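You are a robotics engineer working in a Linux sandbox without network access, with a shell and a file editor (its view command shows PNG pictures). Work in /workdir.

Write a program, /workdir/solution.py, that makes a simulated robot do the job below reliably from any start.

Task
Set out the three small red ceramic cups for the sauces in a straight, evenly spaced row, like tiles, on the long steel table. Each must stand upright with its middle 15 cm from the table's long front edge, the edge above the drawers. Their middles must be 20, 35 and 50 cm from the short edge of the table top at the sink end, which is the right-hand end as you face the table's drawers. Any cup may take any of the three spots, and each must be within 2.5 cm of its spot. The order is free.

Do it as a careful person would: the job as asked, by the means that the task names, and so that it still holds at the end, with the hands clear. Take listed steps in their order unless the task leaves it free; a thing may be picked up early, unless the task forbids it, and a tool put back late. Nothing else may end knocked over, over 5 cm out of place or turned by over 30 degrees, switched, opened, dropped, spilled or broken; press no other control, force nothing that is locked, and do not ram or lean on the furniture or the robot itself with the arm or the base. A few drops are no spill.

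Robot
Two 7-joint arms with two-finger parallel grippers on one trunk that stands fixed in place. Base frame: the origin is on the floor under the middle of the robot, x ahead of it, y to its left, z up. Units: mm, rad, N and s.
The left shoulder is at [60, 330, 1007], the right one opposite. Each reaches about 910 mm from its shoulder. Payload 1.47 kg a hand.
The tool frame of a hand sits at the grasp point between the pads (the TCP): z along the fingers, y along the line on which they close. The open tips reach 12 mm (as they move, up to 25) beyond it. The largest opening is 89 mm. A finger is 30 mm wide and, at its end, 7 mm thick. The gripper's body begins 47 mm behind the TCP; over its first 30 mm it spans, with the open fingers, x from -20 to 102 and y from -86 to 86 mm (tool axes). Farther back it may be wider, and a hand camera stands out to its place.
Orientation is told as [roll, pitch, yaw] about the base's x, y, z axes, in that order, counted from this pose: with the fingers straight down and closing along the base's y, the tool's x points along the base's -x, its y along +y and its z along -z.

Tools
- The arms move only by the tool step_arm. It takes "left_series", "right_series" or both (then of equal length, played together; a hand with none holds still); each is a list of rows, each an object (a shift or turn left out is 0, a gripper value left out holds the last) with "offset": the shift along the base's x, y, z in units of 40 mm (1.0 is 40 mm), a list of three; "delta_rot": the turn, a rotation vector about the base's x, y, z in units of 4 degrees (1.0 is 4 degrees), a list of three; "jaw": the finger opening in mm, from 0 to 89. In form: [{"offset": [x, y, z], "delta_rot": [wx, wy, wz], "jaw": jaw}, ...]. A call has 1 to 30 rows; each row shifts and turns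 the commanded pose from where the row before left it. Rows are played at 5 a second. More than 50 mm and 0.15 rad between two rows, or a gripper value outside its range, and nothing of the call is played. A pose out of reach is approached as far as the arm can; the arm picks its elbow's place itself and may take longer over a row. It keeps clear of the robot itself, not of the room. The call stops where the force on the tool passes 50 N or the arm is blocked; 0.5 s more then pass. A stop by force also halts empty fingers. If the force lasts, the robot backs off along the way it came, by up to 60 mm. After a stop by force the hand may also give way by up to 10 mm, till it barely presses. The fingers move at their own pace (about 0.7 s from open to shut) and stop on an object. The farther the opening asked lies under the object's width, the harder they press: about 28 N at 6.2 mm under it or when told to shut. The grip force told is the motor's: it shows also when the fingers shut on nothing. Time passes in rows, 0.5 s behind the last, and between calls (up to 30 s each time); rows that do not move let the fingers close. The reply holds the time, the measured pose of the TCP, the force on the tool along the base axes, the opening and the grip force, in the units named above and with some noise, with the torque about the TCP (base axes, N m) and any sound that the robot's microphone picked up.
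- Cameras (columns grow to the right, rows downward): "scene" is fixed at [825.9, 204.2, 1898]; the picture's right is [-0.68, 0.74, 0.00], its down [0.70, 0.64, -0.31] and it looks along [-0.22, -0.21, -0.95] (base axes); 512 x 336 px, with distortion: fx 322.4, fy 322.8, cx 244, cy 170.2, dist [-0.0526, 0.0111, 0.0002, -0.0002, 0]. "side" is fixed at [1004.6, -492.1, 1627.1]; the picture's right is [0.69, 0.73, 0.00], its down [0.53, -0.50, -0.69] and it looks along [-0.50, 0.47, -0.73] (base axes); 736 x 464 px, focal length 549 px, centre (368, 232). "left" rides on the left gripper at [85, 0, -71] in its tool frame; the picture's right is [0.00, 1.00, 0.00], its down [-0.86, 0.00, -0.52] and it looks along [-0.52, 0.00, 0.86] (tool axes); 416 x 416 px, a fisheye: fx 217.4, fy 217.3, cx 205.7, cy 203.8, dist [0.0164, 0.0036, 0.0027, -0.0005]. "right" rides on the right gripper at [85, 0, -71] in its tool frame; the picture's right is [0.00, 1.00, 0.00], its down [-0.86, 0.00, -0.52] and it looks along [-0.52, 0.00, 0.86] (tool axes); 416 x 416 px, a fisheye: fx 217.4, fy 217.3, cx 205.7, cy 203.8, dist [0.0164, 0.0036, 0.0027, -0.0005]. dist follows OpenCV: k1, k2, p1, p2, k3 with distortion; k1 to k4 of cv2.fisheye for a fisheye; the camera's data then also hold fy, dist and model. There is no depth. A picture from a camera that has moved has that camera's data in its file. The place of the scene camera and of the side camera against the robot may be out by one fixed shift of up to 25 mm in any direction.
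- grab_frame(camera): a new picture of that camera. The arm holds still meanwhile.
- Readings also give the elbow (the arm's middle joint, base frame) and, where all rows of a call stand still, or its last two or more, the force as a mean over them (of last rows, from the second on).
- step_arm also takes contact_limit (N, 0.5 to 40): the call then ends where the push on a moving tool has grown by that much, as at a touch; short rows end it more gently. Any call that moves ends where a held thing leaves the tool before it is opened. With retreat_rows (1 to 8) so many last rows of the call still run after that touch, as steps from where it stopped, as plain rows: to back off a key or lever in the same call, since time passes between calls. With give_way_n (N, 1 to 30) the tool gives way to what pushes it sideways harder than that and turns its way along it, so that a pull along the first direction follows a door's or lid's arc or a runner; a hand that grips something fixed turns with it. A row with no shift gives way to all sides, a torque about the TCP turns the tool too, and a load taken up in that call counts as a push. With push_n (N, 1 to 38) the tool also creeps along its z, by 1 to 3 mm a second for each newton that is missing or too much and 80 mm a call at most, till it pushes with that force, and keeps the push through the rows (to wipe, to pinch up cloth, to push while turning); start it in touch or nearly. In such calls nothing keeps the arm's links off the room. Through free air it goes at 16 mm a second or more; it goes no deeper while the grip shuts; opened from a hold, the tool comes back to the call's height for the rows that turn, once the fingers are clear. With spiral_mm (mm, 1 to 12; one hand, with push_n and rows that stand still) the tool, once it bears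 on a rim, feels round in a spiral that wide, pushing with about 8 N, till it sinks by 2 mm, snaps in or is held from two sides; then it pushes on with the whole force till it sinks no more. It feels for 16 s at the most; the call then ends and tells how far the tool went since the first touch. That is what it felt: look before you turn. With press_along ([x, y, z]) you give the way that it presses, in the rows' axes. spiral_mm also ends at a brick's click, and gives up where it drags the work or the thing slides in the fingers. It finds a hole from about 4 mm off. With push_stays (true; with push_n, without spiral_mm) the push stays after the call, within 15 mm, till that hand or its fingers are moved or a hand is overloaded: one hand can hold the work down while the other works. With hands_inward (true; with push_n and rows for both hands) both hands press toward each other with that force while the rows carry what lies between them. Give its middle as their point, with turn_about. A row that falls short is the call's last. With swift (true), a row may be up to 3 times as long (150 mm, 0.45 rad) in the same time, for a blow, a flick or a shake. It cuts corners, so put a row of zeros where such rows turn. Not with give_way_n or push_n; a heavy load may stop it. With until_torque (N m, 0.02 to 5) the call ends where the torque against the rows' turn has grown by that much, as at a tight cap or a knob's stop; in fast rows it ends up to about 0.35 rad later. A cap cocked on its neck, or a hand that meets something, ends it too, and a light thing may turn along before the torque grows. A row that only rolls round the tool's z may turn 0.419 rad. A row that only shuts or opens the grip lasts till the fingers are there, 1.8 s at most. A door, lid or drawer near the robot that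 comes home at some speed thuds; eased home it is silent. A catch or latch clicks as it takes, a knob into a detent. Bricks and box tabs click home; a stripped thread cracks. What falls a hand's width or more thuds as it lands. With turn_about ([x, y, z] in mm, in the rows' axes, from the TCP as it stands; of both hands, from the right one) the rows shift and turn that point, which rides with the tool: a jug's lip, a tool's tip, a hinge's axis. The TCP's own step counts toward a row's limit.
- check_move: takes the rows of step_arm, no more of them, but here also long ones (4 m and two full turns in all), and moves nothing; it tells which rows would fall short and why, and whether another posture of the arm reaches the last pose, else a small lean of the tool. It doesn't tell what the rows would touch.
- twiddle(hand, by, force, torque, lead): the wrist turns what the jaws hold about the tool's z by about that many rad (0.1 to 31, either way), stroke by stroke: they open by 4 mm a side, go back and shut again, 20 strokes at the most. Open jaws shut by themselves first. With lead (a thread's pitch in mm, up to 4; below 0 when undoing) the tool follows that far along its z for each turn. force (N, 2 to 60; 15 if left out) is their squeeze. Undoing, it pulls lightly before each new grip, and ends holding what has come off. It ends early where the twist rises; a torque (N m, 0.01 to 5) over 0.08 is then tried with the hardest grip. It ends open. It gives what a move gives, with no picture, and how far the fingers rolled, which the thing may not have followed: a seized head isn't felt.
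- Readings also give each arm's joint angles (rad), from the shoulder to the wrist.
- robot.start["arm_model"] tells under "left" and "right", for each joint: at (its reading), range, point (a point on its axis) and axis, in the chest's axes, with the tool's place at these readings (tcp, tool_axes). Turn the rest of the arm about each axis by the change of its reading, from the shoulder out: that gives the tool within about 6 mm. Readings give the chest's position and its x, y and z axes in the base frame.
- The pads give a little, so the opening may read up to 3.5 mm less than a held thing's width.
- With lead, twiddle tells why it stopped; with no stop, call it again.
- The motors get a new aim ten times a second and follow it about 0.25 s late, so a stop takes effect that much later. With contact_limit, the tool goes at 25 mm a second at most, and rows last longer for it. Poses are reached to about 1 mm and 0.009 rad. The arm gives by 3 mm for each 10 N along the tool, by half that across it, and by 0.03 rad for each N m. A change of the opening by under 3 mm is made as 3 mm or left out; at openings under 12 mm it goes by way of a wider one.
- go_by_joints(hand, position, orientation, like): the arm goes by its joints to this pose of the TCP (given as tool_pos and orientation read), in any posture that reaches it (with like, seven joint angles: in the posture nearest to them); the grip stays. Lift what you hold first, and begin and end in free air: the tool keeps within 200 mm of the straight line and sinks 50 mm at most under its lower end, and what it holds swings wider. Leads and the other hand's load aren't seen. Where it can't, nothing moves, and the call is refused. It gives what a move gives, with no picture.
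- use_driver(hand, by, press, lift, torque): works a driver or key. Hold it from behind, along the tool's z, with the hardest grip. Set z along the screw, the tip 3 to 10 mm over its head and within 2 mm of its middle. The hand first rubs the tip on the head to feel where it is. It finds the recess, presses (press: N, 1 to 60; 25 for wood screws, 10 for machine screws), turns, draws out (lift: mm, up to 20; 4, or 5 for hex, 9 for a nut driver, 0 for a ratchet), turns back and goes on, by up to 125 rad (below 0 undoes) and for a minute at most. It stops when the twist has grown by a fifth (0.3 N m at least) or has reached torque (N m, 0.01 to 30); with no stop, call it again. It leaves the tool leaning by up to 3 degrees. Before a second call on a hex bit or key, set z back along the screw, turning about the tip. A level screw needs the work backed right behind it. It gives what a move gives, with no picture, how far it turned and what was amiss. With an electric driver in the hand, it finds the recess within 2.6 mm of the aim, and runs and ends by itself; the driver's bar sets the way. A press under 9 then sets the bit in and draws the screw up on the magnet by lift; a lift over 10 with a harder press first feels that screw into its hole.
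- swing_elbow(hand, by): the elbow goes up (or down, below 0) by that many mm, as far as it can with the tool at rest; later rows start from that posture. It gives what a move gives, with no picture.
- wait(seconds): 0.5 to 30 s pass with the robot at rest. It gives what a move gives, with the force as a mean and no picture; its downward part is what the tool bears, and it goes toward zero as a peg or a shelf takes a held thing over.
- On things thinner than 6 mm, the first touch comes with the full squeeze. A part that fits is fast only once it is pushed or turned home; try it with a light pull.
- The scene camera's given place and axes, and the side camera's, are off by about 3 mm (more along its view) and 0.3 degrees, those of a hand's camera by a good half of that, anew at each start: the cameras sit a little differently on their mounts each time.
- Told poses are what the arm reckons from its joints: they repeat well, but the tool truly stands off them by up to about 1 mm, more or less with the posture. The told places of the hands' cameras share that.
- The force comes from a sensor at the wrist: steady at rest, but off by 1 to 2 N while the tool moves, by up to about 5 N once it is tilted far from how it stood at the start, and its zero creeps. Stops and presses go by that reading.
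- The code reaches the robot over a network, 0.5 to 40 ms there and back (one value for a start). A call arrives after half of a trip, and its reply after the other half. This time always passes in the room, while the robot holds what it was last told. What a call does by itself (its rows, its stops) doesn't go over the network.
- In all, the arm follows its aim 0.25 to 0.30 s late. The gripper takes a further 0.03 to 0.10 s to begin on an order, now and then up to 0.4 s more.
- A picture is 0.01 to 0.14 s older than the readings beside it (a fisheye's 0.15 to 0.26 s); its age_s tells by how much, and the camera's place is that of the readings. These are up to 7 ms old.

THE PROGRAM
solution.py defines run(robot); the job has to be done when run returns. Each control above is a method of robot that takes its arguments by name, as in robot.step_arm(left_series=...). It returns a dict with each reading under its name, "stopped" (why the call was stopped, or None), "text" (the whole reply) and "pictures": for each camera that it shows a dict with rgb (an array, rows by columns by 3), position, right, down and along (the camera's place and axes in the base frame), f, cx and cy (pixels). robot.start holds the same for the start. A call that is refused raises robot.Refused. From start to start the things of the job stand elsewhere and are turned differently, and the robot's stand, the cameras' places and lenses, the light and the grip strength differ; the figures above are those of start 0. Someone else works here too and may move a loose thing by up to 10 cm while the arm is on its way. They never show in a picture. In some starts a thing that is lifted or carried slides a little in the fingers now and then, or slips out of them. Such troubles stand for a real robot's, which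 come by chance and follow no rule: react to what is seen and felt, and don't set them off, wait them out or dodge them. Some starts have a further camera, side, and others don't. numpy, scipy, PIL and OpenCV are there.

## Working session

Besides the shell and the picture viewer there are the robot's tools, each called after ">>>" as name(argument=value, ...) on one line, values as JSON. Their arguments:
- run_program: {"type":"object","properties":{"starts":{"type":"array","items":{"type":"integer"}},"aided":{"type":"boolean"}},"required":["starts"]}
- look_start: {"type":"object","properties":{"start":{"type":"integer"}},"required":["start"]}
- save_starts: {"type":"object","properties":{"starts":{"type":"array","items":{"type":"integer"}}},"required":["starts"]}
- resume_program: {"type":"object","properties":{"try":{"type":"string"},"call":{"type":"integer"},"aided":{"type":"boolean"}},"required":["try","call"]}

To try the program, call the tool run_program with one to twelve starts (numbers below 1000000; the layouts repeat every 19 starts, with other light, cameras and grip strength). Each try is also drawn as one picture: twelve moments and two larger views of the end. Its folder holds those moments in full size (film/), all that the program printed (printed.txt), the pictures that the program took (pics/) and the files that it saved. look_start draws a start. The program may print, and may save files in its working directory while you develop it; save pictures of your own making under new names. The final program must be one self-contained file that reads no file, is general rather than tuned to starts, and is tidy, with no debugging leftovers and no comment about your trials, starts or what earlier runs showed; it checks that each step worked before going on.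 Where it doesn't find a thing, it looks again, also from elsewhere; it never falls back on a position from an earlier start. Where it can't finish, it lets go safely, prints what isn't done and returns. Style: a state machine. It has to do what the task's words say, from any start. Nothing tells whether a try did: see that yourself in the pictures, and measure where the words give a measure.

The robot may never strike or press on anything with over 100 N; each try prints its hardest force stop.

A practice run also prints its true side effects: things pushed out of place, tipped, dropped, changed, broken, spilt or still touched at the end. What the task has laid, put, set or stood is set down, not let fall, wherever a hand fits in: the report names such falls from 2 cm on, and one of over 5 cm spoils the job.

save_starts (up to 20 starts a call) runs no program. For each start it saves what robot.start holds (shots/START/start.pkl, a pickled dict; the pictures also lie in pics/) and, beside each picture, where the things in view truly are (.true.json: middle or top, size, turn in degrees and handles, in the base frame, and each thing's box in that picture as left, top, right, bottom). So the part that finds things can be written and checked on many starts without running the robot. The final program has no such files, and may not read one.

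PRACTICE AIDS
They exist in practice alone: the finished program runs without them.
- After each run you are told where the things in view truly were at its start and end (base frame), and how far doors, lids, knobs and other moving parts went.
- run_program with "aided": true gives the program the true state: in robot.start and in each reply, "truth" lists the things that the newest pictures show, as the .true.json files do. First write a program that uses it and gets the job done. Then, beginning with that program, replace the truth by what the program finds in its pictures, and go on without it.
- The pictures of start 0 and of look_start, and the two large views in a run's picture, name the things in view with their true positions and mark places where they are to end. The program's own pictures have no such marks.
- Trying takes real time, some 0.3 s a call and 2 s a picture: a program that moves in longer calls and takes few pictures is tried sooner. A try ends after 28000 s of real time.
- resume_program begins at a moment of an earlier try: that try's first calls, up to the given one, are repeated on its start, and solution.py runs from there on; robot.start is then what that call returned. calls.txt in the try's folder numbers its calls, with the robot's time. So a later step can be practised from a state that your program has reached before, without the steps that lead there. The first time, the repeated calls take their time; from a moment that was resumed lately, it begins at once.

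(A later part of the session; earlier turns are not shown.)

>>> run_program(starts=[4009,4010,4011,4012,4013,4014,4015,4016,4017,4018])

```text
start 4009: the program ran to its end; ended at 171 s after 110 calls; force stops 0; side effects: none; picture: runs/014_start4009/film.png
truly, at the start (base frame, mm): ramekin middle [680.0, 61.0, 883.0], turned 22.0 degrees; front of the carving table top [685.0, -100.0, 860.0], turned 0.0 degrees; ramekin middle [733.0, 199.0, 883.0], turned 16.0 degrees; ramekin middle [610.0, 463.0, 883.0], turned 173.0 degrees
truly, at the end (base frame, mm): ramekin middle [701.0, -345.0, 883.0], turned -10.0 degrees; front of the carving table top [685.0, -100.0, 860.0], turned 0.0 degrees; ramekin middle [701.0, -196.0, 883.0], turned -7.0 degrees; ramekin middle [701.0, -46.0, 883.0], turned 131.0 degrees; kitchen scale tare button middle [864.0, -175.0, 879.0], slid to -0.0 (shut 0.0, open 2.0); meat claw middle [882.0, 84.0, 871.0], turned 8.0 degrees
truly, parts that move: kitchen scale tare button slides from 0 (shut) to 2 (open) mm: -0 at the start, -0 to -0 on the way, -0 at the end; right table drawer slides from 0 (shut) to 380 (open) mm: 0 at the start, 0 to 0 on the way, 0 at the end; middle table drawer slides from 0 (shut) to 380 (open) mm: 0 at the start, 0 to 0 on the way, 0 at the end
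The cup is not where it was seen.
Done: the cups stand within 4 mm of their spots.

start 4010: the program ran to its end; ended at 127 s after 81 calls; force stops 0; side effects: none; picture: runs/014_start4010/film.png
truly, at the start (base frame, mm): ramekin middle [619.0, -57.0, 883.0], turned 135.0 degrees; front of the carving table top [585.0, -100.0, 860.0], turned 0.0 degrees; ramekin middle [647.0, 96.0, 883.0], turned -3.0 degrees; ramekin middle [568.0, 333.0, 883.0], turned -74.0 degrees; meat claw middle [782.0, 84.0, 871.0], turned 8.0 degrees
truly, at the end (base frame, mm): ramekin middle [601.0, -348.0, 883.0], turned 103.0 degrees; front of the carving table top [585.0, -100.0, 860.0], turned 0.0 degrees; ramekin middle [600.0, -197.0, 883.0], turned -26.0 degrees; ramekin middle [601.0, -47.0, 883.0], turned -113.0 degrees; kitchen scale tare button middle [764.0, -175.0, 879.0], slid to -0.0 (shut 0.0, open 2.0); meat claw middle [782.0, 84.0, 871.0], turned 8.0 degrees; kitchen scale middle [850.0, -120.0, 869.0], turned -90.0 degrees
truly, parts that move: kitchen scale tare button slides from 0 (shut) to 2 (open) mm: -0 at the start, -0 to -0 on the way, -0 at the end; middle table drawer slides from 0 (shut) to 380 (open) mm: 0 at the start, 0 to 0 on the way, 0 at the end; right table drawer slides from 0 (shut) to 380 (open) mm: 0 at the start, 0 to 0 on the way, 0 at the end
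Done: the cups stand within 1 mm of their spots.

start 4011: the program ran to its end; ended at 133 s after 82 calls; force stops 0; side effects: none; picture: runs/014_start4011/film.png
truly, at the start (base frame, mm): ramekin middle [497.0, 171.0, 883.0], turned 14.0 degrees; front of the carving table top [585.0, 0.0, 860.0], turned 0.0 degrees; ramekin middle [616.0, 282.0, 883.0], turned 179.0 degrees; ramekin middle [618.0, 460.0, 883.0], turned -91.0 degrees
truly, at the end (base frame, mm): ramekin middle [599.0, -251.0, 883.0], turned -27.0 degrees; front of the carving table top [585.0, 0.0, 860.0], turned 0.0 degrees; ramekin middle [598.0, -102.0, 883.0], turned 142.0 degrees; ramekin middle [598.0, 49.0, 883.0], turned -131.0 degrees; meat claw middle [782.0, 184.0, 871.0], turned 8.0 degrees; kitchen scale tare button middle [764.0, -75.0, 879.0], slid to -0.0 (shut 0.0, open 2.0); tea towel middle [905.0, -288.0, 863.0], its own corners [[738.0, -174.0, 861.0], [740.0, -179.0, 863.0], [747.0, -178.0, 864.0], [751.0, -178.0, 866.0]], 27% lying open; meat claw middle [937.0, 181.0, 871.0], turned -6.0 degrees
truly, parts that move: kitchen scale tare button slides from 0 (shut) to 2 (open) mm: -0 at the start, -0 to -0 on the way, -0 at the end; right table drawer slides from 0 (shut) to 380 (open) mm: 0 at the start, 0 to 0 on the way, 0 at the end
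Done: the cups stand within 5 mm of their spots.

start 4012: the program ran to its end; ended at 156 s after 100 calls; force stops 0; side effects: none; picture: runs/014_start4012/film.png
truly, at the start (base frame, mm): ramekin middle [558.0, 210.0, 883.0], turned 101.0 degrees; front of the carving table top [635.0, 0.0, 860.0], turned 0.0 degrees; ramekin middle [689.0, 156.0, 883.0], turned -73.0 degrees; ramekin middle [690.0, 439.0, 883.0], turned 112.0 degrees
truly, at the end (base frame, mm): ramekin middle [650.0, -245.0, 883.0], turned -110.0 degrees; front of the carving table top [635.0, 0.0, 860.0], turned 0.0 degrees; ramekin middle [649.0, -96.0, 883.0], turned 77.0 degrees; ramekin middle [650.0, 54.0, 883.0], turned 77.0 degrees; meat claw middle [832.0, 184.0, 871.0], turned 8.0 degrees; kitchen scale tare button middle [814.0, -75.0, 879.0], slid to -0.0 (shut 0.0, open 2.0)
truly, parts that move: kitchen scale tare button slides from 0 (shut) to 2 (open) mm: -0 at the start, -0 to -0 on the way, -0 at the end; right table drawer slides from 0 (shut) to 380 (open) mm: 0 at the start, 0 to 0 on the way, 0 at the end; middle table drawer slides from 0 (shut) to 380 (open) mm: 0 at the start, 0 to 0 on the way, 0 at the end
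Done: the cups stand within 5 mm of their spots.

start 4013: the program ran to its end; ended at 157 s after 110 calls; force stops 0; side effects: none; picture: runs/014_start4013/film.png
truly, at the start (base frame, mm): ramekin middle [587.0, -136.0, 883.0], turned -154.0 degrees; front of the carving table top [635.0, -100.0, 860.0], turned 0.0 degrees; ramekin middle [690.0, 200.0, 883.0], turned 0.0 degrees; ramekin middle [572.0, 208.0, 883.0], turned -85.0 degrees
truly, at the end (base frame, mm): ramekin middle [651.0, -350.0, 883.0], turned -176.0 degrees; front of the carving table top [635.0, -100.0, 860.0], turned 0.0 degrees; ramekin middle [650.0, -198.0, 883.0], turned -15.0 degrees; ramekin middle [650.0, -51.0, 883.0], turned -107.0 degrees; kitchen scale tare button middle [814.0, -175.0, 879.0], slid to -0.0 (shut 0.0, open 2.0); meat claw middle [832.0, 84.0, 871.0], turned 8.0 degrees; kitchen scale middle [900.0, -120.0, 869.0], turned -90.0 degrees
truly, parts that move: kitchen scale tare button slides from 0 (shut) to 2 (open) mm: -0 at the start, -0 to -0 on the way, -0 at the end; right table drawer slides from 0 (shut) to 380 (open) mm: 0 at the start, 0 to 0 on the way, 0 at the end; middle table drawer slides from 0 (shut) to 380 (open) mm: 0 at the start, 0 to 0 on the way, 0 at the end
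The cup is not where it was seen.
Done: the cups stand within 2 mm of their spots.

start 4014: the program ran to its end; ended at 130 s after 81 calls; force stops 0; side effects: none; picture: runs/014_start4014/film.png
truly, at the start (base frame, mm): ramekin middle [635.0, -3.0, 883.0], turned 104.0 degrees; front of the carving table top [585.0, -50.0, 860.0], turned 0.0 degrees; ramekin middle [540.0, 225.0, 883.0], turned 161.0 degrees; ramekin middle [498.0, 360.0, 883.0], turned -46.0 degrees; kitchen scale tare button middle [764.0, -125.0, 879.0], slid to -0.0 (shut 0.0, open 2.0)
truly, at the end (base frame, mm): ramekin middle [597.0, -296.0, 883.0], turned 77.0 degrees; front of the carving table top [585.0, -50.0, 860.0], turned 0.0 degrees; ramekin middle [599.0, -147.0, 883.0], turned 135.0 degrees; ramekin middle [598.0, 2.0, 883.0], turned -80.0 degrees; kitchen scale tare button middle [764.0, -125.0, 879.0], slid to -0.0 (shut 0.0, open 2.0); meat claw middle [782.0, 134.0, 871.0], turned 8.0 degrees; kitchen scale middle [850.0, -70.0, 869.0], turned -90.0 degrees; tea towel middle [905.0, -338.0, 863.0], its own corners [[738.0, -224.0, 861.0], [740.0, -229.0, 863.0], [747.0, -228.0, 864.0], [751.0, -228.0, 866.0]], 27% lying open
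truly, parts that move: kitchen scale tare button slides from 0 (shut) to 2 (open) mm: -0 at the start, -0 to -0 on the way, -0 at the end; right table drawer slides from 0 (shut) to 380 (open) mm: 0 at the start, 0 to 0 on the way, 0 at the end; middle table drawer slides from 0 (shut) to 380 (open) mm: 0 at the start, 0 to 0 on the way, 0 at the end
Done: the cups stand within 4 mm of their spots.

start 4015: the program ran to its end; ended at 183 s after 119 calls; force stops 0; side effects: none; picture: runs/014_start4015/film.png
truly, at the start (base frame, mm): ramekin middle [564.0, 239.0, 883.0], turned -28.0 degrees; front of the carving table top [635.0, -50.0, 860.0], turned 0.0 degrees; ramekin middle [690.0, 250.0, 883.0], turned 0.0 degrees; ramekin middle [540.0, 372.0, 883.0], turned 177.0 degrees
truly, at the end (base frame, mm): ramekin middle [650.0, -297.0, 883.0], turned -78.0 degrees; front of the carving table top [635.0, -50.0, 860.0], turned 0.0 degrees; ramekin middle [649.0, -147.0, 883.0], turned -41.0 degrees; ramekin middle [650.0, 2.0, 883.0], turned 143.0 degrees; kitchen scale tare button middle [814.0, -125.0, 879.0], slid to -0.0 (shut 0.0, open 2.0); meat claw middle [832.0, 134.0, 871.0], turned 8.0 degrees
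truly, parts that move: kitchen scale tare button slides from 0 (shut) to 2 (open) mm: -0 at the start, -0 to -0 on the way, -0 at the end; right table drawer slides from 0 (shut) to 380 (open) mm: 0 at the start, 0 to 0 on the way, 0 at the end; middle table drawer slides from 0 (shut) to 380 (open) mm: 0 at the start, 0 to 0 on the way, 0 at the end
Done: the cups stand within 2 mm of their spots.

start 4016: the program ran to its end; ended at 153 s after 100 calls; force stops 0; side effects: none; picture: runs/014_start4016/film.png
truly, at the start (base frame, mm): ramekin middle [540.0, 51.0, 883.0], turned 4.0 degrees; front of the carving table top [635.0, -50.0, 860.0], turned 0.0 degrees; ramekin middle [669.0, 238.0, 883.0], turned 38.0 degrees; ramekin middle [676.0, 440.0, 883.0], turned 118.0 degrees
truly, at the end (base frame, mm): ramekin middle [649.0, -299.0, 883.0], turned -30.0 degrees; front of the carving table top [635.0, -50.0, 860.0], turned 0.0 degrees; ramekin middle [649.0, -150.0, 883.0], turned -3.0 degrees; ramekin middle [649.0, 1.0, 883.0], turned 76.0 degrees; kitchen scale tare button middle [814.0, -125.0, 879.0], slid to -0.0 (shut 0.0, open 2.0); meat claw middle [832.0, 134.0, 871.0], turned 8.0 degrees
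truly, parts that move: kitchen scale tare button slides from 0 (shut) to 2 (open) mm: -0 at the start, -0 to -0 on the way, -0 at the end; right table drawer slides from 0 (shut) to 380 (open) mm: 0 at the start, 0 to 0 on the way, 0 at the end; middle table drawer slides from 0 (shut) to 380 (open) mm: 0 at the start, 0 to 0 on the way, 0 at the end
Done: the cups stand within 2 mm of their spots.

start 4017: the program ran to its end; ended at 146 s after 100 calls; force stops 0; side effects: none; picture: runs/014_start4017/film.png
truly, at the start (base frame, mm): ramekin middle [617.0, -92.0, 883.0], turned -123.0 degrees; front of the carving table top [635.0, -50.0, 860.0], turned 0.0 degrees; ramekin middle [693.0, 177.0, 883.0], turned -172.0 degrees; ramekin middle [619.0, 363.0, 883.0], turned -101.0 degrees
truly, at the end (base frame, mm): ramekin middle [648.0, -301.0, 883.0], turned -150.0 degrees; front of the carving table top [635.0, -50.0, 860.0], turned 0.0 degrees; ramekin middle [649.0, -151.0, 883.0], turned 147.0 degrees; ramekin middle [649.0, 0.0, 883.0], turned -135.0 degrees; kitchen scale tare button middle [814.0, -125.0, 879.0], slid to -0.0 (shut 0.0, open 2.0); meat claw middle [832.0, 134.0, 871.0], turned 8.0 degrees
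truly, parts that move: kitchen scale tare button slides from 0 (shut) to 2 (open) mm: -0 at the start, -0 to -0 on the way, -0 at the end; right table drawer slides from 0 (shut) to 380 (open) mm: 0 at the start, 0 to 0 on the way, 0 at the end; middle table drawer slides from 0 (shut) to 380 (open) mm: 0 at the start, 0 to 0 on the way, 0 at the end
Done: the cups stand within 2 mm of their spots.

start 4018: the program ran to its end; ended at 152 s after 100 calls; force stops 0; side effects: none; picture: runs/014_start4018/film.png
truly, at the start (base frame, mm): ramekin middle [703.0, -16.0, 883.0], turned -59.0 degrees; front of the carving table top [685.0, -100.0, 860.0], turned 0.0 degrees; ramekin middle [686.0, 209.0, 883.0], turned 40.0 degrees; ramekin middle [711.0, 502.0, 883.0], turned 175.0 degrees
truly, at the end (base frame, mm): ramekin middle [699.0, -350.0, 883.0], turned -90.0 degrees; front of the carving table top [685.0, -100.0, 860.0], turned 0.0 degrees; ramekin middle [700.0, -200.0, 883.0], turned 4.0 degrees; ramekin middle [699.0, -51.0, 883.0], turned 132.0 degrees; kitchen scale tare button middle [864.0, -175.0, 879.0], slid to -0.0 (shut 0.0, open 2.0); meat claw middle [882.0, 84.0, 871.0], turned 8.0 degrees
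truly, parts that move: kitchen scale tare button slides from 0 (shut) to 2 (open) mm: -0 at the start, -0 to -0 on the way, -0 at the end; right table drawer slides from 0 (shut) to 380 (open) mm: 0 at the start, 0 to 0 on the way, 0 at the end; middle table drawer slides from 0 (shut) to 380 (open) mm: 0 at the start, 0 to 0 on the way, 0 at the end
Done: the cups stand within 1 mm of their spots.
```

View /workdir/runs/014_start4015/film.png

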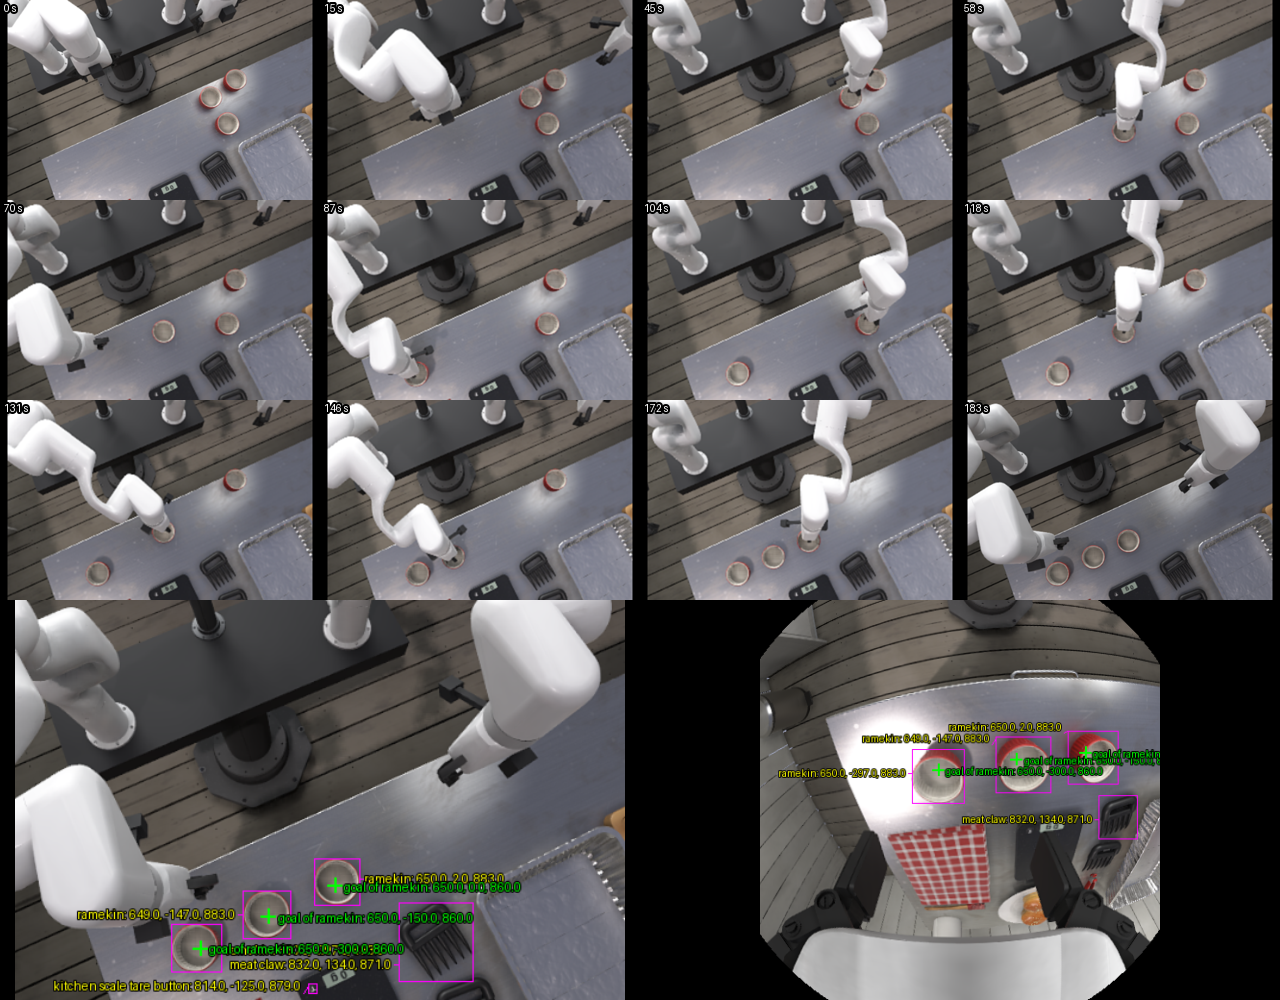

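>>> run_program(starts=[76010,76011,76012,76013,76014,76015,76016,76017,76018,512345])

```text
start 76010: the program ran to its end; ended at 163 s after 110 calls; force stops 0; side effects: none; picture: runs/015_start76010/film.png
truly, at the start (base frame, mm): ramekin middle [583.0, -44.0, 883.0], turned 143.0 degrees; front of the carving table top [635.0, -50.0, 860.0], turned 0.0 degrees; ramekin middle [657.0, 188.0, 883.0], turned -1.0 degrees; ramekin middle [550.0, 446.0, 883.0], turned -112.0 degrees
truly, at the end (base frame, mm): ramekin middle [651.0, -295.0, 883.0], turned 130.0 degrees; front of the carving table top [635.0, -50.0, 860.0], turned 0.0 degrees; ramekin middle [651.0, -146.0, 883.0], turned -32.0 degrees; ramekin middle [650.0, 4.0, 883.0], turned -155.0 degrees; meat claw middle [832.0, 134.0, 871.0], turned 8.0 degrees; kitchen scale tare button middle [814.0, -125.0, 879.0], slid to -0.0 (shut 0.0, open 2.0)
truly, parts that move: kitchen scale tare button slides from 0 (shut) to 2 (open) mm: -0 at the start, -0 to -0 on the way, -0 at the end; right table drawer slides from 0 (shut) to 380 (open) mm: 0 at the start, 0 to 0 on the way, 0 at the end; middle table drawer slides from 0 (shut) to 380 (open) mm: 0 at the start, 0 to 0 on the way, 0 at the end
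The cup is not where it was seen.
Done: the cups stand within 5 mm of their spots.

start 76011: the program ran to its end; ended at 128 s after 82 calls; force stops 0; side effects: none; picture: runs/015_start76011/film.png
truly, at the start (base frame, mm): ramekin middle [552.0, 65.0, 883.0], turned -126.0 degrees; front of the carving table top [585.0, -50.0, 860.0], turned 0.0 degrees; ramekin middle [639.0, 221.0, 883.0], turned 88.0 degrees; ramekin middle [588.0, 465.0, 883.0], turned -121.0 degrees; meat claw middle [782.0, 134.0, 871.0], turned 8.0 degrees; kitchen scale tare button middle [764.0, -125.0, 879.0], slid to -0.0 (shut 0.0, open 2.0)
truly, at the end (base frame, mm): ramekin middle [602.0, -294.0, 883.0], turned -159.0 degrees; front of the carving table top [585.0, -50.0, 860.0], turned 0.0 degrees; ramekin middle [600.0, -144.0, 883.0], turned 53.0 degrees; ramekin middle [600.0, 6.0, 883.0], turned -170.0 degrees; kitchen scale tare button middle [764.0, -125.0, 879.0], slid to -0.0 (shut 0.0, open 2.0); meat claw middle [782.0, 134.0, 871.0], turned 8.0 degrees; kitchen scale middle [850.0, -70.0, 869.0], turned -90.0 degrees; tea towel middle [905.0, -338.0, 863.0], its own corners [[738.0, -224.0, 861.0], [740.0, -229.0, 863.0], [747.0, -228.0, 864.0], [751.0, -228.0, 866.0]], 27% lying open
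truly, parts that move: kitchen scale tare button slides from 0 (shut) to 2 (open) mm: -0 at the start, -0 to -0 on the way, -0 at the end; right table drawer slides from 0 (shut) to 380 (open) mm: 0 at the start, 0 to 0 on the way, 0 at the end; middle table drawer slides from 0 (shut) to 380 (open) mm: 0 at the start, 0 to 0 on the way, 0 at the end
Done: the cups stand within 4 mm of their spots.

start 76012: the program ran to its end; ended at 166 s after 110 calls; force stops 0; side effects: none; picture: runs/015_start76012/film.png
truly, at the start (base frame, mm): ramekin middle [613.0, -129.0, 883.0], turned 163.0 degrees; front of the carving table top [685.0, -100.0, 860.0], turned 0.0 degrees; ramekin middle [740.0, 200.0, 883.0], turned 0.0 degrees; ramekin middle [596.0, 286.0, 883.0], turned -47.0 degrees
truly, at the end (base frame, mm): ramekin middle [699.0, -347.0, 883.0], turned 147.0 degrees; front of the carving table top [685.0, -100.0, 860.0], turned 0.0 degrees; ramekin middle [699.0, -198.0, 883.0], turned -29.0 degrees; ramekin middle [701.0, -48.0, 883.0], turned -66.0 degrees; kitchen scale tare button middle [864.0, -175.0, 879.0], slid to -0.0 (shut 0.0, open 2.0); meat claw middle [882.0, 84.0, 871.0], turned 8.0 degrees
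truly, parts that move: kitchen scale tare button slides from 0 (shut) to 2 (open) mm: -0 at the start, -0 to -0 on the way, -0 at the end; right table drawer slides from 0 (shut) to 380 (open) mm: 0 at the start, 0 to 0 on the way, 0 at the end; middle table drawer slides from 0 (shut) to 380 (open) mm: 0 at the start, 0 to 0 on the way, 0 at the end
The cup is not where it was seen.
Done: the cups stand within 2 mm of their spots.

start 76013: the program ran to its end; ended at 131 s after 81 calls; force stops 0; side effects: none; picture: runs/015_start76013/film.png
truly, at the start (base frame, mm): ramekin middle [655.0, -100.0, 883.0], turned -34.0 degrees; front of the carving table top [635.0, -100.0, 860.0], turned 0.0 degrees; ramekin middle [655.0, 102.0, 883.0], turned -63.0 degrees; ramekin middle [629.0, 469.0, 883.0], turned -127.0 degrees
truly, at the end (base frame, mm): ramekin middle [652.0, -350.0, 883.0], turned -63.0 degrees; front of the carving table top [635.0, -100.0, 860.0], turned 0.0 degrees; ramekin middle [652.0, -200.0, 883.0], turned -90.0 degrees; ramekin middle [651.0, -49.0, 883.0], turned -174.0 degrees; kitchen scale tare button middle [814.0, -175.0, 879.0], slid to -0.0 (shut 0.0, open 2.0); meat claw middle [832.0, 84.0, 871.0], turned 8.0 degrees; kitchen scale middle [900.0, -120.0, 869.0], turned -90.0 degrees
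truly, parts that move: kitchen scale tare button slides from 0 (shut) to 2 (open) mm: -0 at the start, -0 to -0 on the way, -0 at the end; right table drawer slides from 0 (shut) to 380 (open) mm: 0 at the start, 0 to 0 on the way, 0 at the end; middle table drawer slides from 0 (shut) to 380 (open) mm: 0 at the start, 0 to 0 on the way, 0 at the end
Done: the cups stand within 3 mm of their spots.

start 76014: the program ran to its end; ended at 149 s after 100 calls; force stops 0; side effects: none; picture: runs/015_start76014/film.png
truly, at the start (base frame, mm): ramekin middle [570.0, -60.0, 883.0], turned -25.0 degrees; front of the carving table top [635.0, -100.0, 860.0], turned 0.0 degrees; ramekin middle [693.0, 109.0, 883.0], turned 101.0 degrees; ramekin middle [675.0, 350.0, 883.0], turned 96.0 degrees
truly, at the end (base frame, mm): ramekin middle [651.0, -346.0, 883.0], turned -51.0 degrees; front of the carving table top [635.0, -100.0, 860.0], turned 0.0 degrees; ramekin middle [650.0, -196.0, 883.0], turned 76.0 degrees; ramekin middle [649.0, -46.0, 883.0], turned 63.0 degrees; kitchen scale tare button middle [814.0, -175.0, 879.0], slid to -0.0 (shut 0.0, open 2.0); meat claw middle [832.0, 84.0, 871.0], turned 8.0 degrees; kitchen scale middle [900.0, -120.0, 869.0], turned -90.0 degrees
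truly, parts that move: kitchen scale tare button slides from 0 (shut) to 2 (open) mm: -0 at the start, -0 to -0 on the way, -0 at the end; right table drawer slides from 0 (shut) to 380 (open) mm: 0 at the start, 0 to 0 on the way, 0 at the end; middle table drawer slides from 0 (shut) to 380 (open) mm: 0 at the start, 0 to 0 on the way, 0 at the end
Done: the cups stand within 2 mm of their spots.

start 76015: the program ran to its end; ended at 168 s after 110 calls; force stops 0; side effects: none; picture: runs/015_start76015/film.png
truly, at the start (base frame, mm): ramekin middle [601.0, 169.0, 883.0], turned -40.0 degrees; front of the carving table top [685.0, -50.0, 860.0], turned 0.0 degrees; ramekin middle [740.0, 250.0, 883.0], turned 0.0 degrees; ramekin middle [687.0, 381.0, 883.0], turned 7.0 degrees
truly, at the end (base frame, mm): ramekin middle [698.0, -295.0, 883.0], turned -78.0 degrees; front of the carving table top [685.0, -50.0, 860.0], turned 0.0 degrees; ramekin middle [699.0, -146.0, 883.0], turned -35.0 degrees; ramekin middle [698.0, 4.0, 883.0], turned -28.0 degrees; kitchen scale tare button middle [864.0, -125.0, 879.0], slid to -0.0 (shut 0.0, open 2.0); meat claw middle [882.0, 134.0, 871.0], turned 8.0 degrees
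truly, parts that move: kitchen scale tare button slides from 0 (shut) to 2 (open) mm: -0 at the start, -0 to -0 on the way, -0 at the end; right table drawer slides from 0 (shut) to 380 (open) mm: 0 at the start, 0 to 0 on the way, 0 at the end; middle table drawer slides from 0 (shut) to 380 (open) mm: 0 at the start, 0 to 0 on the way, 0 at the end
The cup is not where it was seen.
Done: the cups stand within 3 mm of their spots.

start 76016: the program ran to its end; ended at 154 s after 100 calls; force stops 0; side effects: none; picture: runs/015_start76016/film.png
truly, at the start (base frame, mm): ramekin middle [625.0, 7.0, 883.0], turned -106.0 degrees; front of the carving table top [685.0, 0.0, 860.0], turned 0.0 degrees; ramekin middle [732.0, 272.0, 883.0], turned 90.0 degrees; ramekin middle [687.0, 448.0, 883.0], turned 82.0 degrees
truly, at the end (base frame, mm): ramekin middle [699.0, -250.0, 883.0], turned -134.0 degrees; front of the carving table top [685.0, 0.0, 860.0], turned 0.0 degrees; ramekin middle [699.0, -101.0, 883.0], turned 56.0 degrees; ramekin middle [702.0, 51.0, 883.0], turned 53.0 degrees; meat claw middle [882.0, 184.0, 871.0], turned 8.0 degrees; kitchen scale tare button middle [864.0, -75.0, 879.0], slid to -0.0 (shut 0.0, open 2.0)
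truly, parts that move: kitchen scale tare button slides from 0 (shut) to 2 (open) mm: -0 at the start, -0 to -0 on the way, -0 at the end; right table drawer slides from 0 (shut) to 380 (open) mm: 0 at the start, 0 to 0 on the way, 0 at the end; middle table drawer slides from 0 (shut) to 380 (open) mm: 0 at the start, 0 to 0 on the way, 0 at the end
Done: the cups stand within 2 mm of their spots.

start 76017: the program ran to its end; ended at 157 s after 103 calls; force stops 0; side effects: none; picture: runs/015_start76017/film.png
truly, at the start (base frame, mm): ramekin middle [614.0, 41.0, 883.0], turned -53.0 degrees; front of the carving table top [685.0, -50.0, 860.0], turned 0.0 degrees; ramekin middle [666.0, 249.0, 883.0], turned -66.0 degrees; ramekin middle [647.0, 388.0, 883.0], turned 82.0 degrees
truly, at the end (base frame, mm): ramekin middle [698.0, -301.0, 883.0], turned -87.0 degrees; front of the carving table top [685.0, -50.0, 860.0], turned 0.0 degrees; ramekin middle [698.0, -151.0, 883.0], turned -99.0 degrees; ramekin middle [701.0, -1.0, 883.0], turned 53.0 degrees; kitchen scale tare button middle [864.0, -125.0, 879.0], slid to -0.0 (shut 0.0, open 2.0); meat claw middle [882.0, 134.0, 871.0], turned 8.0 degrees
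truly, parts that move: kitchen scale tare button slides from 0 (shut) to 2 (open) mm: -0 at the start, -0 to -0 on the way, -0 at the end; right table drawer slides from 0 (shut) to 380 (open) mm: 0 at the start, 0 to 0 on the way, 0 at the end; middle table drawer slides from 0 (shut) to 380 (open) mm: 0 at the start, 0 to 0 on the way, 0 at the end
Done: the cups stand within 4 mm of their spots.

start 76018: the program ran to its end; ended at 126 s after 81 calls; force stops 0; side effects: none; picture: runs/015_start76018/film.png
truly, at the start (base frame, mm): ramekin middle [585.0, 146.0, 883.0], turned 92.0 degrees; front of the carving table top [585.0, -50.0, 860.0], turned 0.0 degrees; ramekin middle [640.0, 250.0, 883.0], turned 0.0 degrees; ramekin middle [522.0, 264.0, 883.0], turned 95.0 degrees
truly, at the end (base frame, mm): ramekin middle [604.0, -296.0, 883.0], turned 53.0 degrees; front of the carving table top [585.0, -50.0, 860.0], turned 0.0 degrees; ramekin middle [604.0, -145.0, 883.0], turned -2.0 degrees; ramekin middle [603.0, 3.0, 883.0], turned 72.0 degrees; kitchen scale tare button middle [764.0, -125.0, 879.0], slid to -0.0 (shut 0.0, open 2.0); meat claw middle [782.0, 134.0, 871.0], turned 8.0 degrees; kitchen scale middle [850.0, -70.0, 869.0], turned -90.0 degrees; tea towel middle [905.0, -338.0, 863.0], its own corners [[738.0, -224.0, 861.0], [740.0, -229.0, 863.0], [747.0, -228.0, 864.0], [751.0, -228.0, 866.0]], 27% lying open
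truly, parts that move: kitchen scale tare button slides from 0 (shut) to 2 (open) mm: -0 at the start, -0 to -0 on the way, -0 at the end; right table drawer slides from 0 (shut) to 380 (open) mm: 0 at the start, 0 to 0 on the way, 0 at the end; middle table drawer slides from 0 (shut) to 380 (open) mm: 0 at the start, 0 to 0 on the way, 0 at the end
Done: the cups stand within 2 mm of their spots.

start 512345: the program ran to its end; ended at 163 s after 111 calls; force stops 0; side effects: none; picture: runs/015_start512345/film.png
truly, at the start (base frame, mm): ramekin middle [583.0, -44.0, 883.0], turned 143.0 degrees; front of the carving table top [635.0, -50.0, 860.0], turned 0.0 degrees; ramekin middle [657.0, 188.0, 883.0], turned -1.0 degrees; ramekin middle [550.0, 446.0, 883.0], turned -112.0 degrees
truly, at the end (base frame, mm): ramekin middle [650.0, -298.0, 883.0], turned 125.0 degrees; front of the carving table top [635.0, -50.0, 860.0], turned 0.0 degrees; ramekin middle [650.0, -147.0, 883.0], turned -34.0 degrees; ramekin middle [650.0, 2.0, 883.0], turned -156.0 degrees; kitchen scale tare button middle [814.0, -125.0, 879.0], slid to -0.0 (shut 0.0, open 2.0); meat claw middle [832.0, 134.0, 871.0], turned 8.0 degrees
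truly, parts that move: kitchen scale tare button slides from 0 (shut) to 2 (open) mm: -0 at the start, -0 to -0 on the way, -0 at the end; right table drawer slides from 0 (shut) to 380 (open) mm: 0 at the start, 0 to 0 on the way, 0 at the end; middle table drawer slides from 0 (shut) to 380 (open) mm: 0 at the start, 0 to 0 on the way, 0 at the end
The cup is not where it was seen.
Done: the cups stand within 4 mm of their spots.
```

```bash
cd /workdir && ls runs/015_start76017 runs/015_start76017/film | head -40; head -c 1500 runs/015_start76017/calls.txt; echo; for d in 015_start76017 015_start76016; do echo == $d; cut -c1-150 runs/$d/calls.txt | sed -n '24,103p'; done | head -120
```

```text
runs/015_start76017:
calls.txt
film
film.png
pics
printed.txt
solution.py

runs/015_start76017/film:
00_0s.png
01_15s.png
02_38s.png
03_50s.png
04_64s.png
05_77s.png
06_90s.png
07_103s.png
08_115s.png
09_128s.png
10_147s.png
11_157s.png
1 2.0 s go_by_joints
2 4.2 s go_by_joints
3 6.8 s step_arm
4 7.8 s wait
5 7.8 s grab_frame
6 7.8 s grab_frame
7 10.0 s step_arm
8 11.0 s wait
9 11.0 s grab_frame
10 11.1 s grab_frame
11 14.6 s step_arm
12 15.6 s wait
13 15.6 s grab_frame
14 15.7 s grab_frame
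15 29.3 s step_arm
16 30.3 s wait
17 30.3 s grab_frame
18 32.1 s step_arm
19 33.1 s wait
20 33.1 s grab_frame
21 38.3 s step_arm
22 39.4 s wait
23 39.4 s grab_frame
24 39.4 s grab_frame
25 41.2 s go_by_joints
26 41.2 s check_move
27 44.2 s step_arm
28 45.2 s wait
29 45.2 s grab_frame
30 46.0 s step_arm
31 48.6 s step_arm
32 49.6 s wait
33 50.8 s step_arm
34 52.4 s step_arm
35 53.4 s wait
36 57.7 s step_arm
37 60.4 s step_arm
38 61.5 s step_arm
39 62.4 s step_arm
40 64.0 s step_arm
41 67.9 s step_arm
42 68.9 s wait
43 68.9 s grab_frame
44 68.9 s grab_frame
45 71.4 s go_by_joints
46 71.4 s check_move
47 75.0 s step_arm
48 76.0 s wait
49 76.0 s grab_frame
50 76.8 s step_arm
51 79.4 s step_arm
52 80.4 s wait
53 81.6 s step_arm
54 83.2 s step_arm
55 84.2 s wait
56 87.5 s step_arm
57 90.5 s step_arm
58 91.5 s step_arm
59 93.0 s step_arm
60 96.8 s step_arm
61 97.8 s wait
62 97.8 s grab_frame
63 97.8 s grab_frame
64 100.3 s go_by_joints
65 100.3 s check_move
66 103.2 s step_arm
67 104.2 s wait
68 104.2 s grab_frame
69 105.1 s step_arm
70 107.7 s step_arm
71 108.7 s wait
72 109.9 s step_arm
73 111.4 s step_arm
74 112.4 s wait
75 114.8 s step_arm
76 117.4 s step_arm
77 118.6 s step_arm
78 119.5 s step_arm
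79 121.1 s step_arm
80 124
== 015_start76017
24 39.4 s grab_frame
25 41.2 s go_by_joints
26 41.2 s check_move
27 44.2 s step_arm
28 45.2 s wait
29 45.2 s grab_frame
30 46.0 s step_arm
31 48.6 s step_arm
32 49.6 s wait
33 50.8 s step_arm
34 52.4 s step_arm
35 53.4 s wait
36 57.7 s step_arm
37 60.4 s step_arm
38 61.5 s step_arm
39 62.4 s step_arm
40 64.0 s step_arm
41 67.9 s step_arm
42 68.9 s wait
43 68.9 s grab_frame
44 68.9 s grab_frame
45 71.4 s go_by_joints
46 71.4 s check_move
47 75.0 s step_arm
48 76.0 s wait
49 76.0 s grab_frame
50 76.8 s step_arm
51 79.4 s step_arm
52 80.4 s wait
53 81.6 s step_arm
54 83.2 s step_arm
55 84.2 s wait
56 87.5 s step_arm
57 90.5 s step_arm
58 91.5 s step_arm
59 93.0 s step_arm
60 96.8 s step_arm
61 97.8 s wait
62 97.8 s grab_frame
63 97.8 s grab_frame
64 100.3 s go_by_joints
65 100.3 s check_move
66 103.2 s step_arm
67 104.2 s wait
68 104.2 s grab_frame
69 105.1 s step_arm
70 107.7 s step_arm
71 108.7 s wait
72 109.9 s step_arm
73 111.4 s step_arm
74 112.4 s wait
75 114.8 s step_arm
76 117.4 s step_arm
77 118.6 s step_arm
78 119.5 s step_arm
79 121.1 s step_arm
80 124.4 s step_arm
81 125.4 s wait
82 125.4 s grab_frame
83 125.4 s grab_frame
84 127.9 s go_by_joints
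85 127.9 s check_move
86 131.9 s step_arm
87 132.9 s wait
88 132.9 s grab_frame
89 133.8 s step_arm
90 137.3 s step_arm
91 138.3 s wait
92 139.5 s step_arm
93 141.0 s step_arm
94 142.0 s wait
95 146.8 s step_arm
96 148.7 s step_arm
97 150.1 s step_arm
98 151.0 s step_arm
99 152.4 s step_arm
100 156.2 s step_arm
101 157.2 s wait
102 157.2 s grab_frame
103 157.2 s grab_frame
== 015_start76016
24 39.8 s grab_frame
25 42.2 s go_by_joints
26 42.2 s check_move
27 45.2 s step_arm
28 46.2 s wait
29 46.3 s grab_frame
30 47.1 s step_arm
31 49.8 s step_arm
32 50.8 s wait
33 52.0 s step_arm
34 53.6 s step_arm
35 54.6 s wait
36 58.0 s step_arm
37 61.0 s step_arm
38 61.9 s step_arm
39 63.5 s step_arm
40 67.8 s step_arm
41 68.9 s wait
42 68.9 s grab_frame
43 69.0 s grab_frame
44 71.4 s go_by_joints
45 71.5 s check_move
46 75.0 s step_arm
47 76.0 s wait
48 76.1 s grab_frame
49 76.9 s step_arm
50 79.5 s step_arm
51 80.6 s wait
52 81.8 s step_arm
53 83.3 s step_arm
54 84.4 s wait
55 87.9 s step_arm
56 90.9 s step_arm
57 92.1 s step_arm
58 93.6 s step_arm
59 97.4 s step_arm
60 98.4 s wait
61 98.5 s grab_frame
```

```bash
cd /workdir && grep -l "not where" runs/014_*/printed.txt runs/015_*/printed.txt; cat dev/mont.py; ls runs/015_start76010/pics
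```

```text
runs/014_start4009/printed.txt
runs/014_start4013/printed.txt
runs/015_start512345/printed.txt
runs/015_start76010/printed.txt
runs/015_start76012/printed.txt
runs/015_start76015/printed.txt
import sys
from PIL import Image, ImageDraw
out=sys.argv[1]; n=int(sys.argv[2]); fs=sys.argv[3:]
ims=[Image.open(f).convert('RGB') for f in fs]
w=max(i.size[0] for i in ims);h=max(i.size[1] for i in ims)
M=Image.new('RGB',(w*n,h*((len(ims)+n-1)//n)))
for j,im in enumerate(ims):
    ImageDraw.Draw(im).text((2,2),fs[j].split('/')[-1],fill=(255,255,0))
    M.paste(im,((j%n)*w,(j//n)*h))
M.save(out)
000_left.json
000_left.png
000_right.json
000_right.png
000_scene.json
000_scene.png
000_side.json
000_side.png
006_left.json
006_left.png
007_right.json
007_right.png
010_left.json
010_left.png
011_right.json
011_right.png
015_left.json
015_left.png
016_right.json
016_right.png
020_right.json
020_right.png
023_right.json
023_right.png
027_left.json
027_left.png
028_right.json
028_right.png
034_right.json
034_right.png
039_left.json
039_left.png
040_right.json
040_right.png
046_right.json
046_right.png
062_left.json
062_left.png
063_right.json
063_right.png
069_left.json
069_left.png
086_left.json
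086_left.png
087_right.json
087_right.png
093_right.json
093_right.png
109_left.json
109_left.png
110_right.json
110_right.png
116_left.json
116_left.png
131_left.json
131_left.png
132_right.json
132_right.png
```

```bash
cd /workdir && cmp solution.py dev/clean.py && cp solution.py dev/v3_final.py && cat > solution.py <<'EOF'
import numpy as np
def run(robot):
    s = robot.start
    for h in ("left", "right"):
        print(h, s[h + "_tool_pos"], s[h + "_grip_width"], s[h + "_force"])
    print(s["stopped"])
    h = min(("left", "right"), key=lambda h: s[h + "_tool_pos"][2])
    r = robot.grab_frame(camera=h)
    print([(t["centre"], t["tilt"], t["foot_top_z"]) for t in r["truth"] if t["name"] == "ramekin"])
EOF
fs=""; for d in 014_start4009 014_start4013 015_start512345 015_start76010 015_start76012 015_start76015; do fs="$fs $(ls runs/$d/film/*.png | sed -n '1p;3p;4p;5p;6p;7p')"; done; python3 dev/mont.py /tmp/moved.png 6 $fs && python3 -c "
from PIL import Image
im=Image.open('/tmp/moved.png'); print(im.size); im.resize((1920,int(im.size[1]*1920/im.size[0]))).save('/tmp/moved.png')"
```

```text
(3840, 2400)
```

>>> resume_program(try="015_start76017", call=96, aided=true)

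```text
start 76017: the program ran to its end; ended at 149 s after 1 calls; force stops 0; side effects: ramekin is still touched; picture: runs/016_start76017/film.png
truly, at the start (base frame, mm): ramekin middle [614.0, 41.0, 883.0], turned -53.0 degrees; front of the carving table top [685.0, -50.0, 860.0], turned 0.0 degrees; ramekin middle [666.0, 249.0, 883.0], turned -66.0 degrees; ramekin middle [647.0, 388.0, 883.0], turned 82.0 degrees
truly, at the end (base frame, mm): ramekin middle [698.0, -301.0, 883.0], turned -87.0 degrees; front of the carving table top [685.0, -50.0, 860.0], turned 0.0 degrees; ramekin middle [698.0, -151.0, 883.0], turned -99.0 degrees; ramekin middle [700.0, -1.0, 884.0], turned 52.0 degrees; right table drawer middle [761.0, -40.0, 719.0], slid to 0.0 (shut 0.0, open 380.0); meat claw middle [882.0, 134.0, 871.0], turned 8.0 degrees; kitchen scale tare button middle [864.0, -125.0, 879.0], slid to -0.0 (shut 0.0, open 2.0); kitchen scale middle [950.0, -70.0, 869.0], turned -90.0 degrees; meat claw middle [1037.0, 131.0, 871.0], turned -6.0 degrees
truly, parts that move: kitchen scale tare button slides from 0 (shut) to 2 (open) mm: -0 at the start, -0 to -0 on the way, -0 at the end; right table drawer slides from 0 (shut) to 380 (open) mm: 0 at the start, 0 to 0 on the way, 0 at the end; middle table drawer slides from 0 (shut) to 380 (open) mm: 0 at the start, 0 to 0 on the way, 0 at the end
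left [663.6, 18.9, 912.5] 7.6 [0.1, 0.1, -1.4]
right [400.4, -449.2, 1150.2] 88.8 [0.0, 0.1, 0.4]
stopped in row 7 (left hand): the force on the tool changed by as much as was asked; the commanded pose now lies on the row's line, as far along as the tool got
[([698.0, -301.0, 883.0], 0, [860.0, 906.0]), ([698.0, -151.0, 883.0], 0, [860.0, 906.0]), ([700.0, -1.0, 884.0], 1, [860.0, 908.0])]
```

>>> resume_program(try="015_start76017", call=37, aided=true)

```text
start 76017: the program ran to its end; ended at 60 s after 1 calls; force stops 0; side effects: ramekin is still touched; picture: runs/017_start76017/film.png
truly, at the start (base frame, mm): ramekin middle [614.0, 41.0, 883.0], turned -53.0 degrees; front of the carving table top [685.0, -50.0, 860.0], turned 0.0 degrees; ramekin middle [666.0, 249.0, 883.0], turned -66.0 degrees; ramekin middle [647.0, 388.0, 883.0], turned 82.0 degrees
truly, at the end (base frame, mm): ramekin middle [698.0, -301.0, 883.0], turned -87.0 degrees; front of the carving table top [685.0, -50.0, 860.0], turned 0.0 degrees; ramekin middle [666.0, 249.0, 883.0], turned -66.0 degrees; ramekin middle [647.0, 388.0, 883.0], turned 82.0 degrees; kitchen scale tare button middle [864.0, -125.0, 879.0], slid to -0.0 (shut 0.0, open 2.0); right table drawer middle [761.0, -40.0, 719.0], slid to 0.0 (shut 0.0, open 380.0); tea towel middle [1005.0, -338.0, 863.0], its own corners [[838.0, -224.0, 861.0], [840.0, -229.0, 863.0], [847.0, -228.0, 864.0], [851.0, -228.0, 866.0]], 27% lying open; kitchen scale middle [950.0, -70.0, 869.0], turned -90.0 degrees
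truly, parts that move: kitchen scale tare button slides from 0 (shut) to 2 (open) mm: -0 at the start, -0 to -0 on the way, -0 at the end; right table drawer slides from 0 (shut) to 380 (open) mm: 0 at the start, 0 to 0 on the way, 0 at the end
left [399.8, 450.3, 1149.5] 88.8 [-0.1, 0.0, 0.1]
right [657.3, -303.1, 899.9] 7.6 [0.0, 0.3, -1.4]
stopped in row 11 (right hand): the force on the tool changed by as much as was asked; the commanded pose now lies on the row's line, as far along as the tool got
[([698.0, -301.0, 883.0], 1, [860.0, 907.0]), ([666.0, 249.0, 883.0], 0, [860.0, 906.0]), ([647.0, 388.0, 883.0], 0, [860.0, 906.0])]
```

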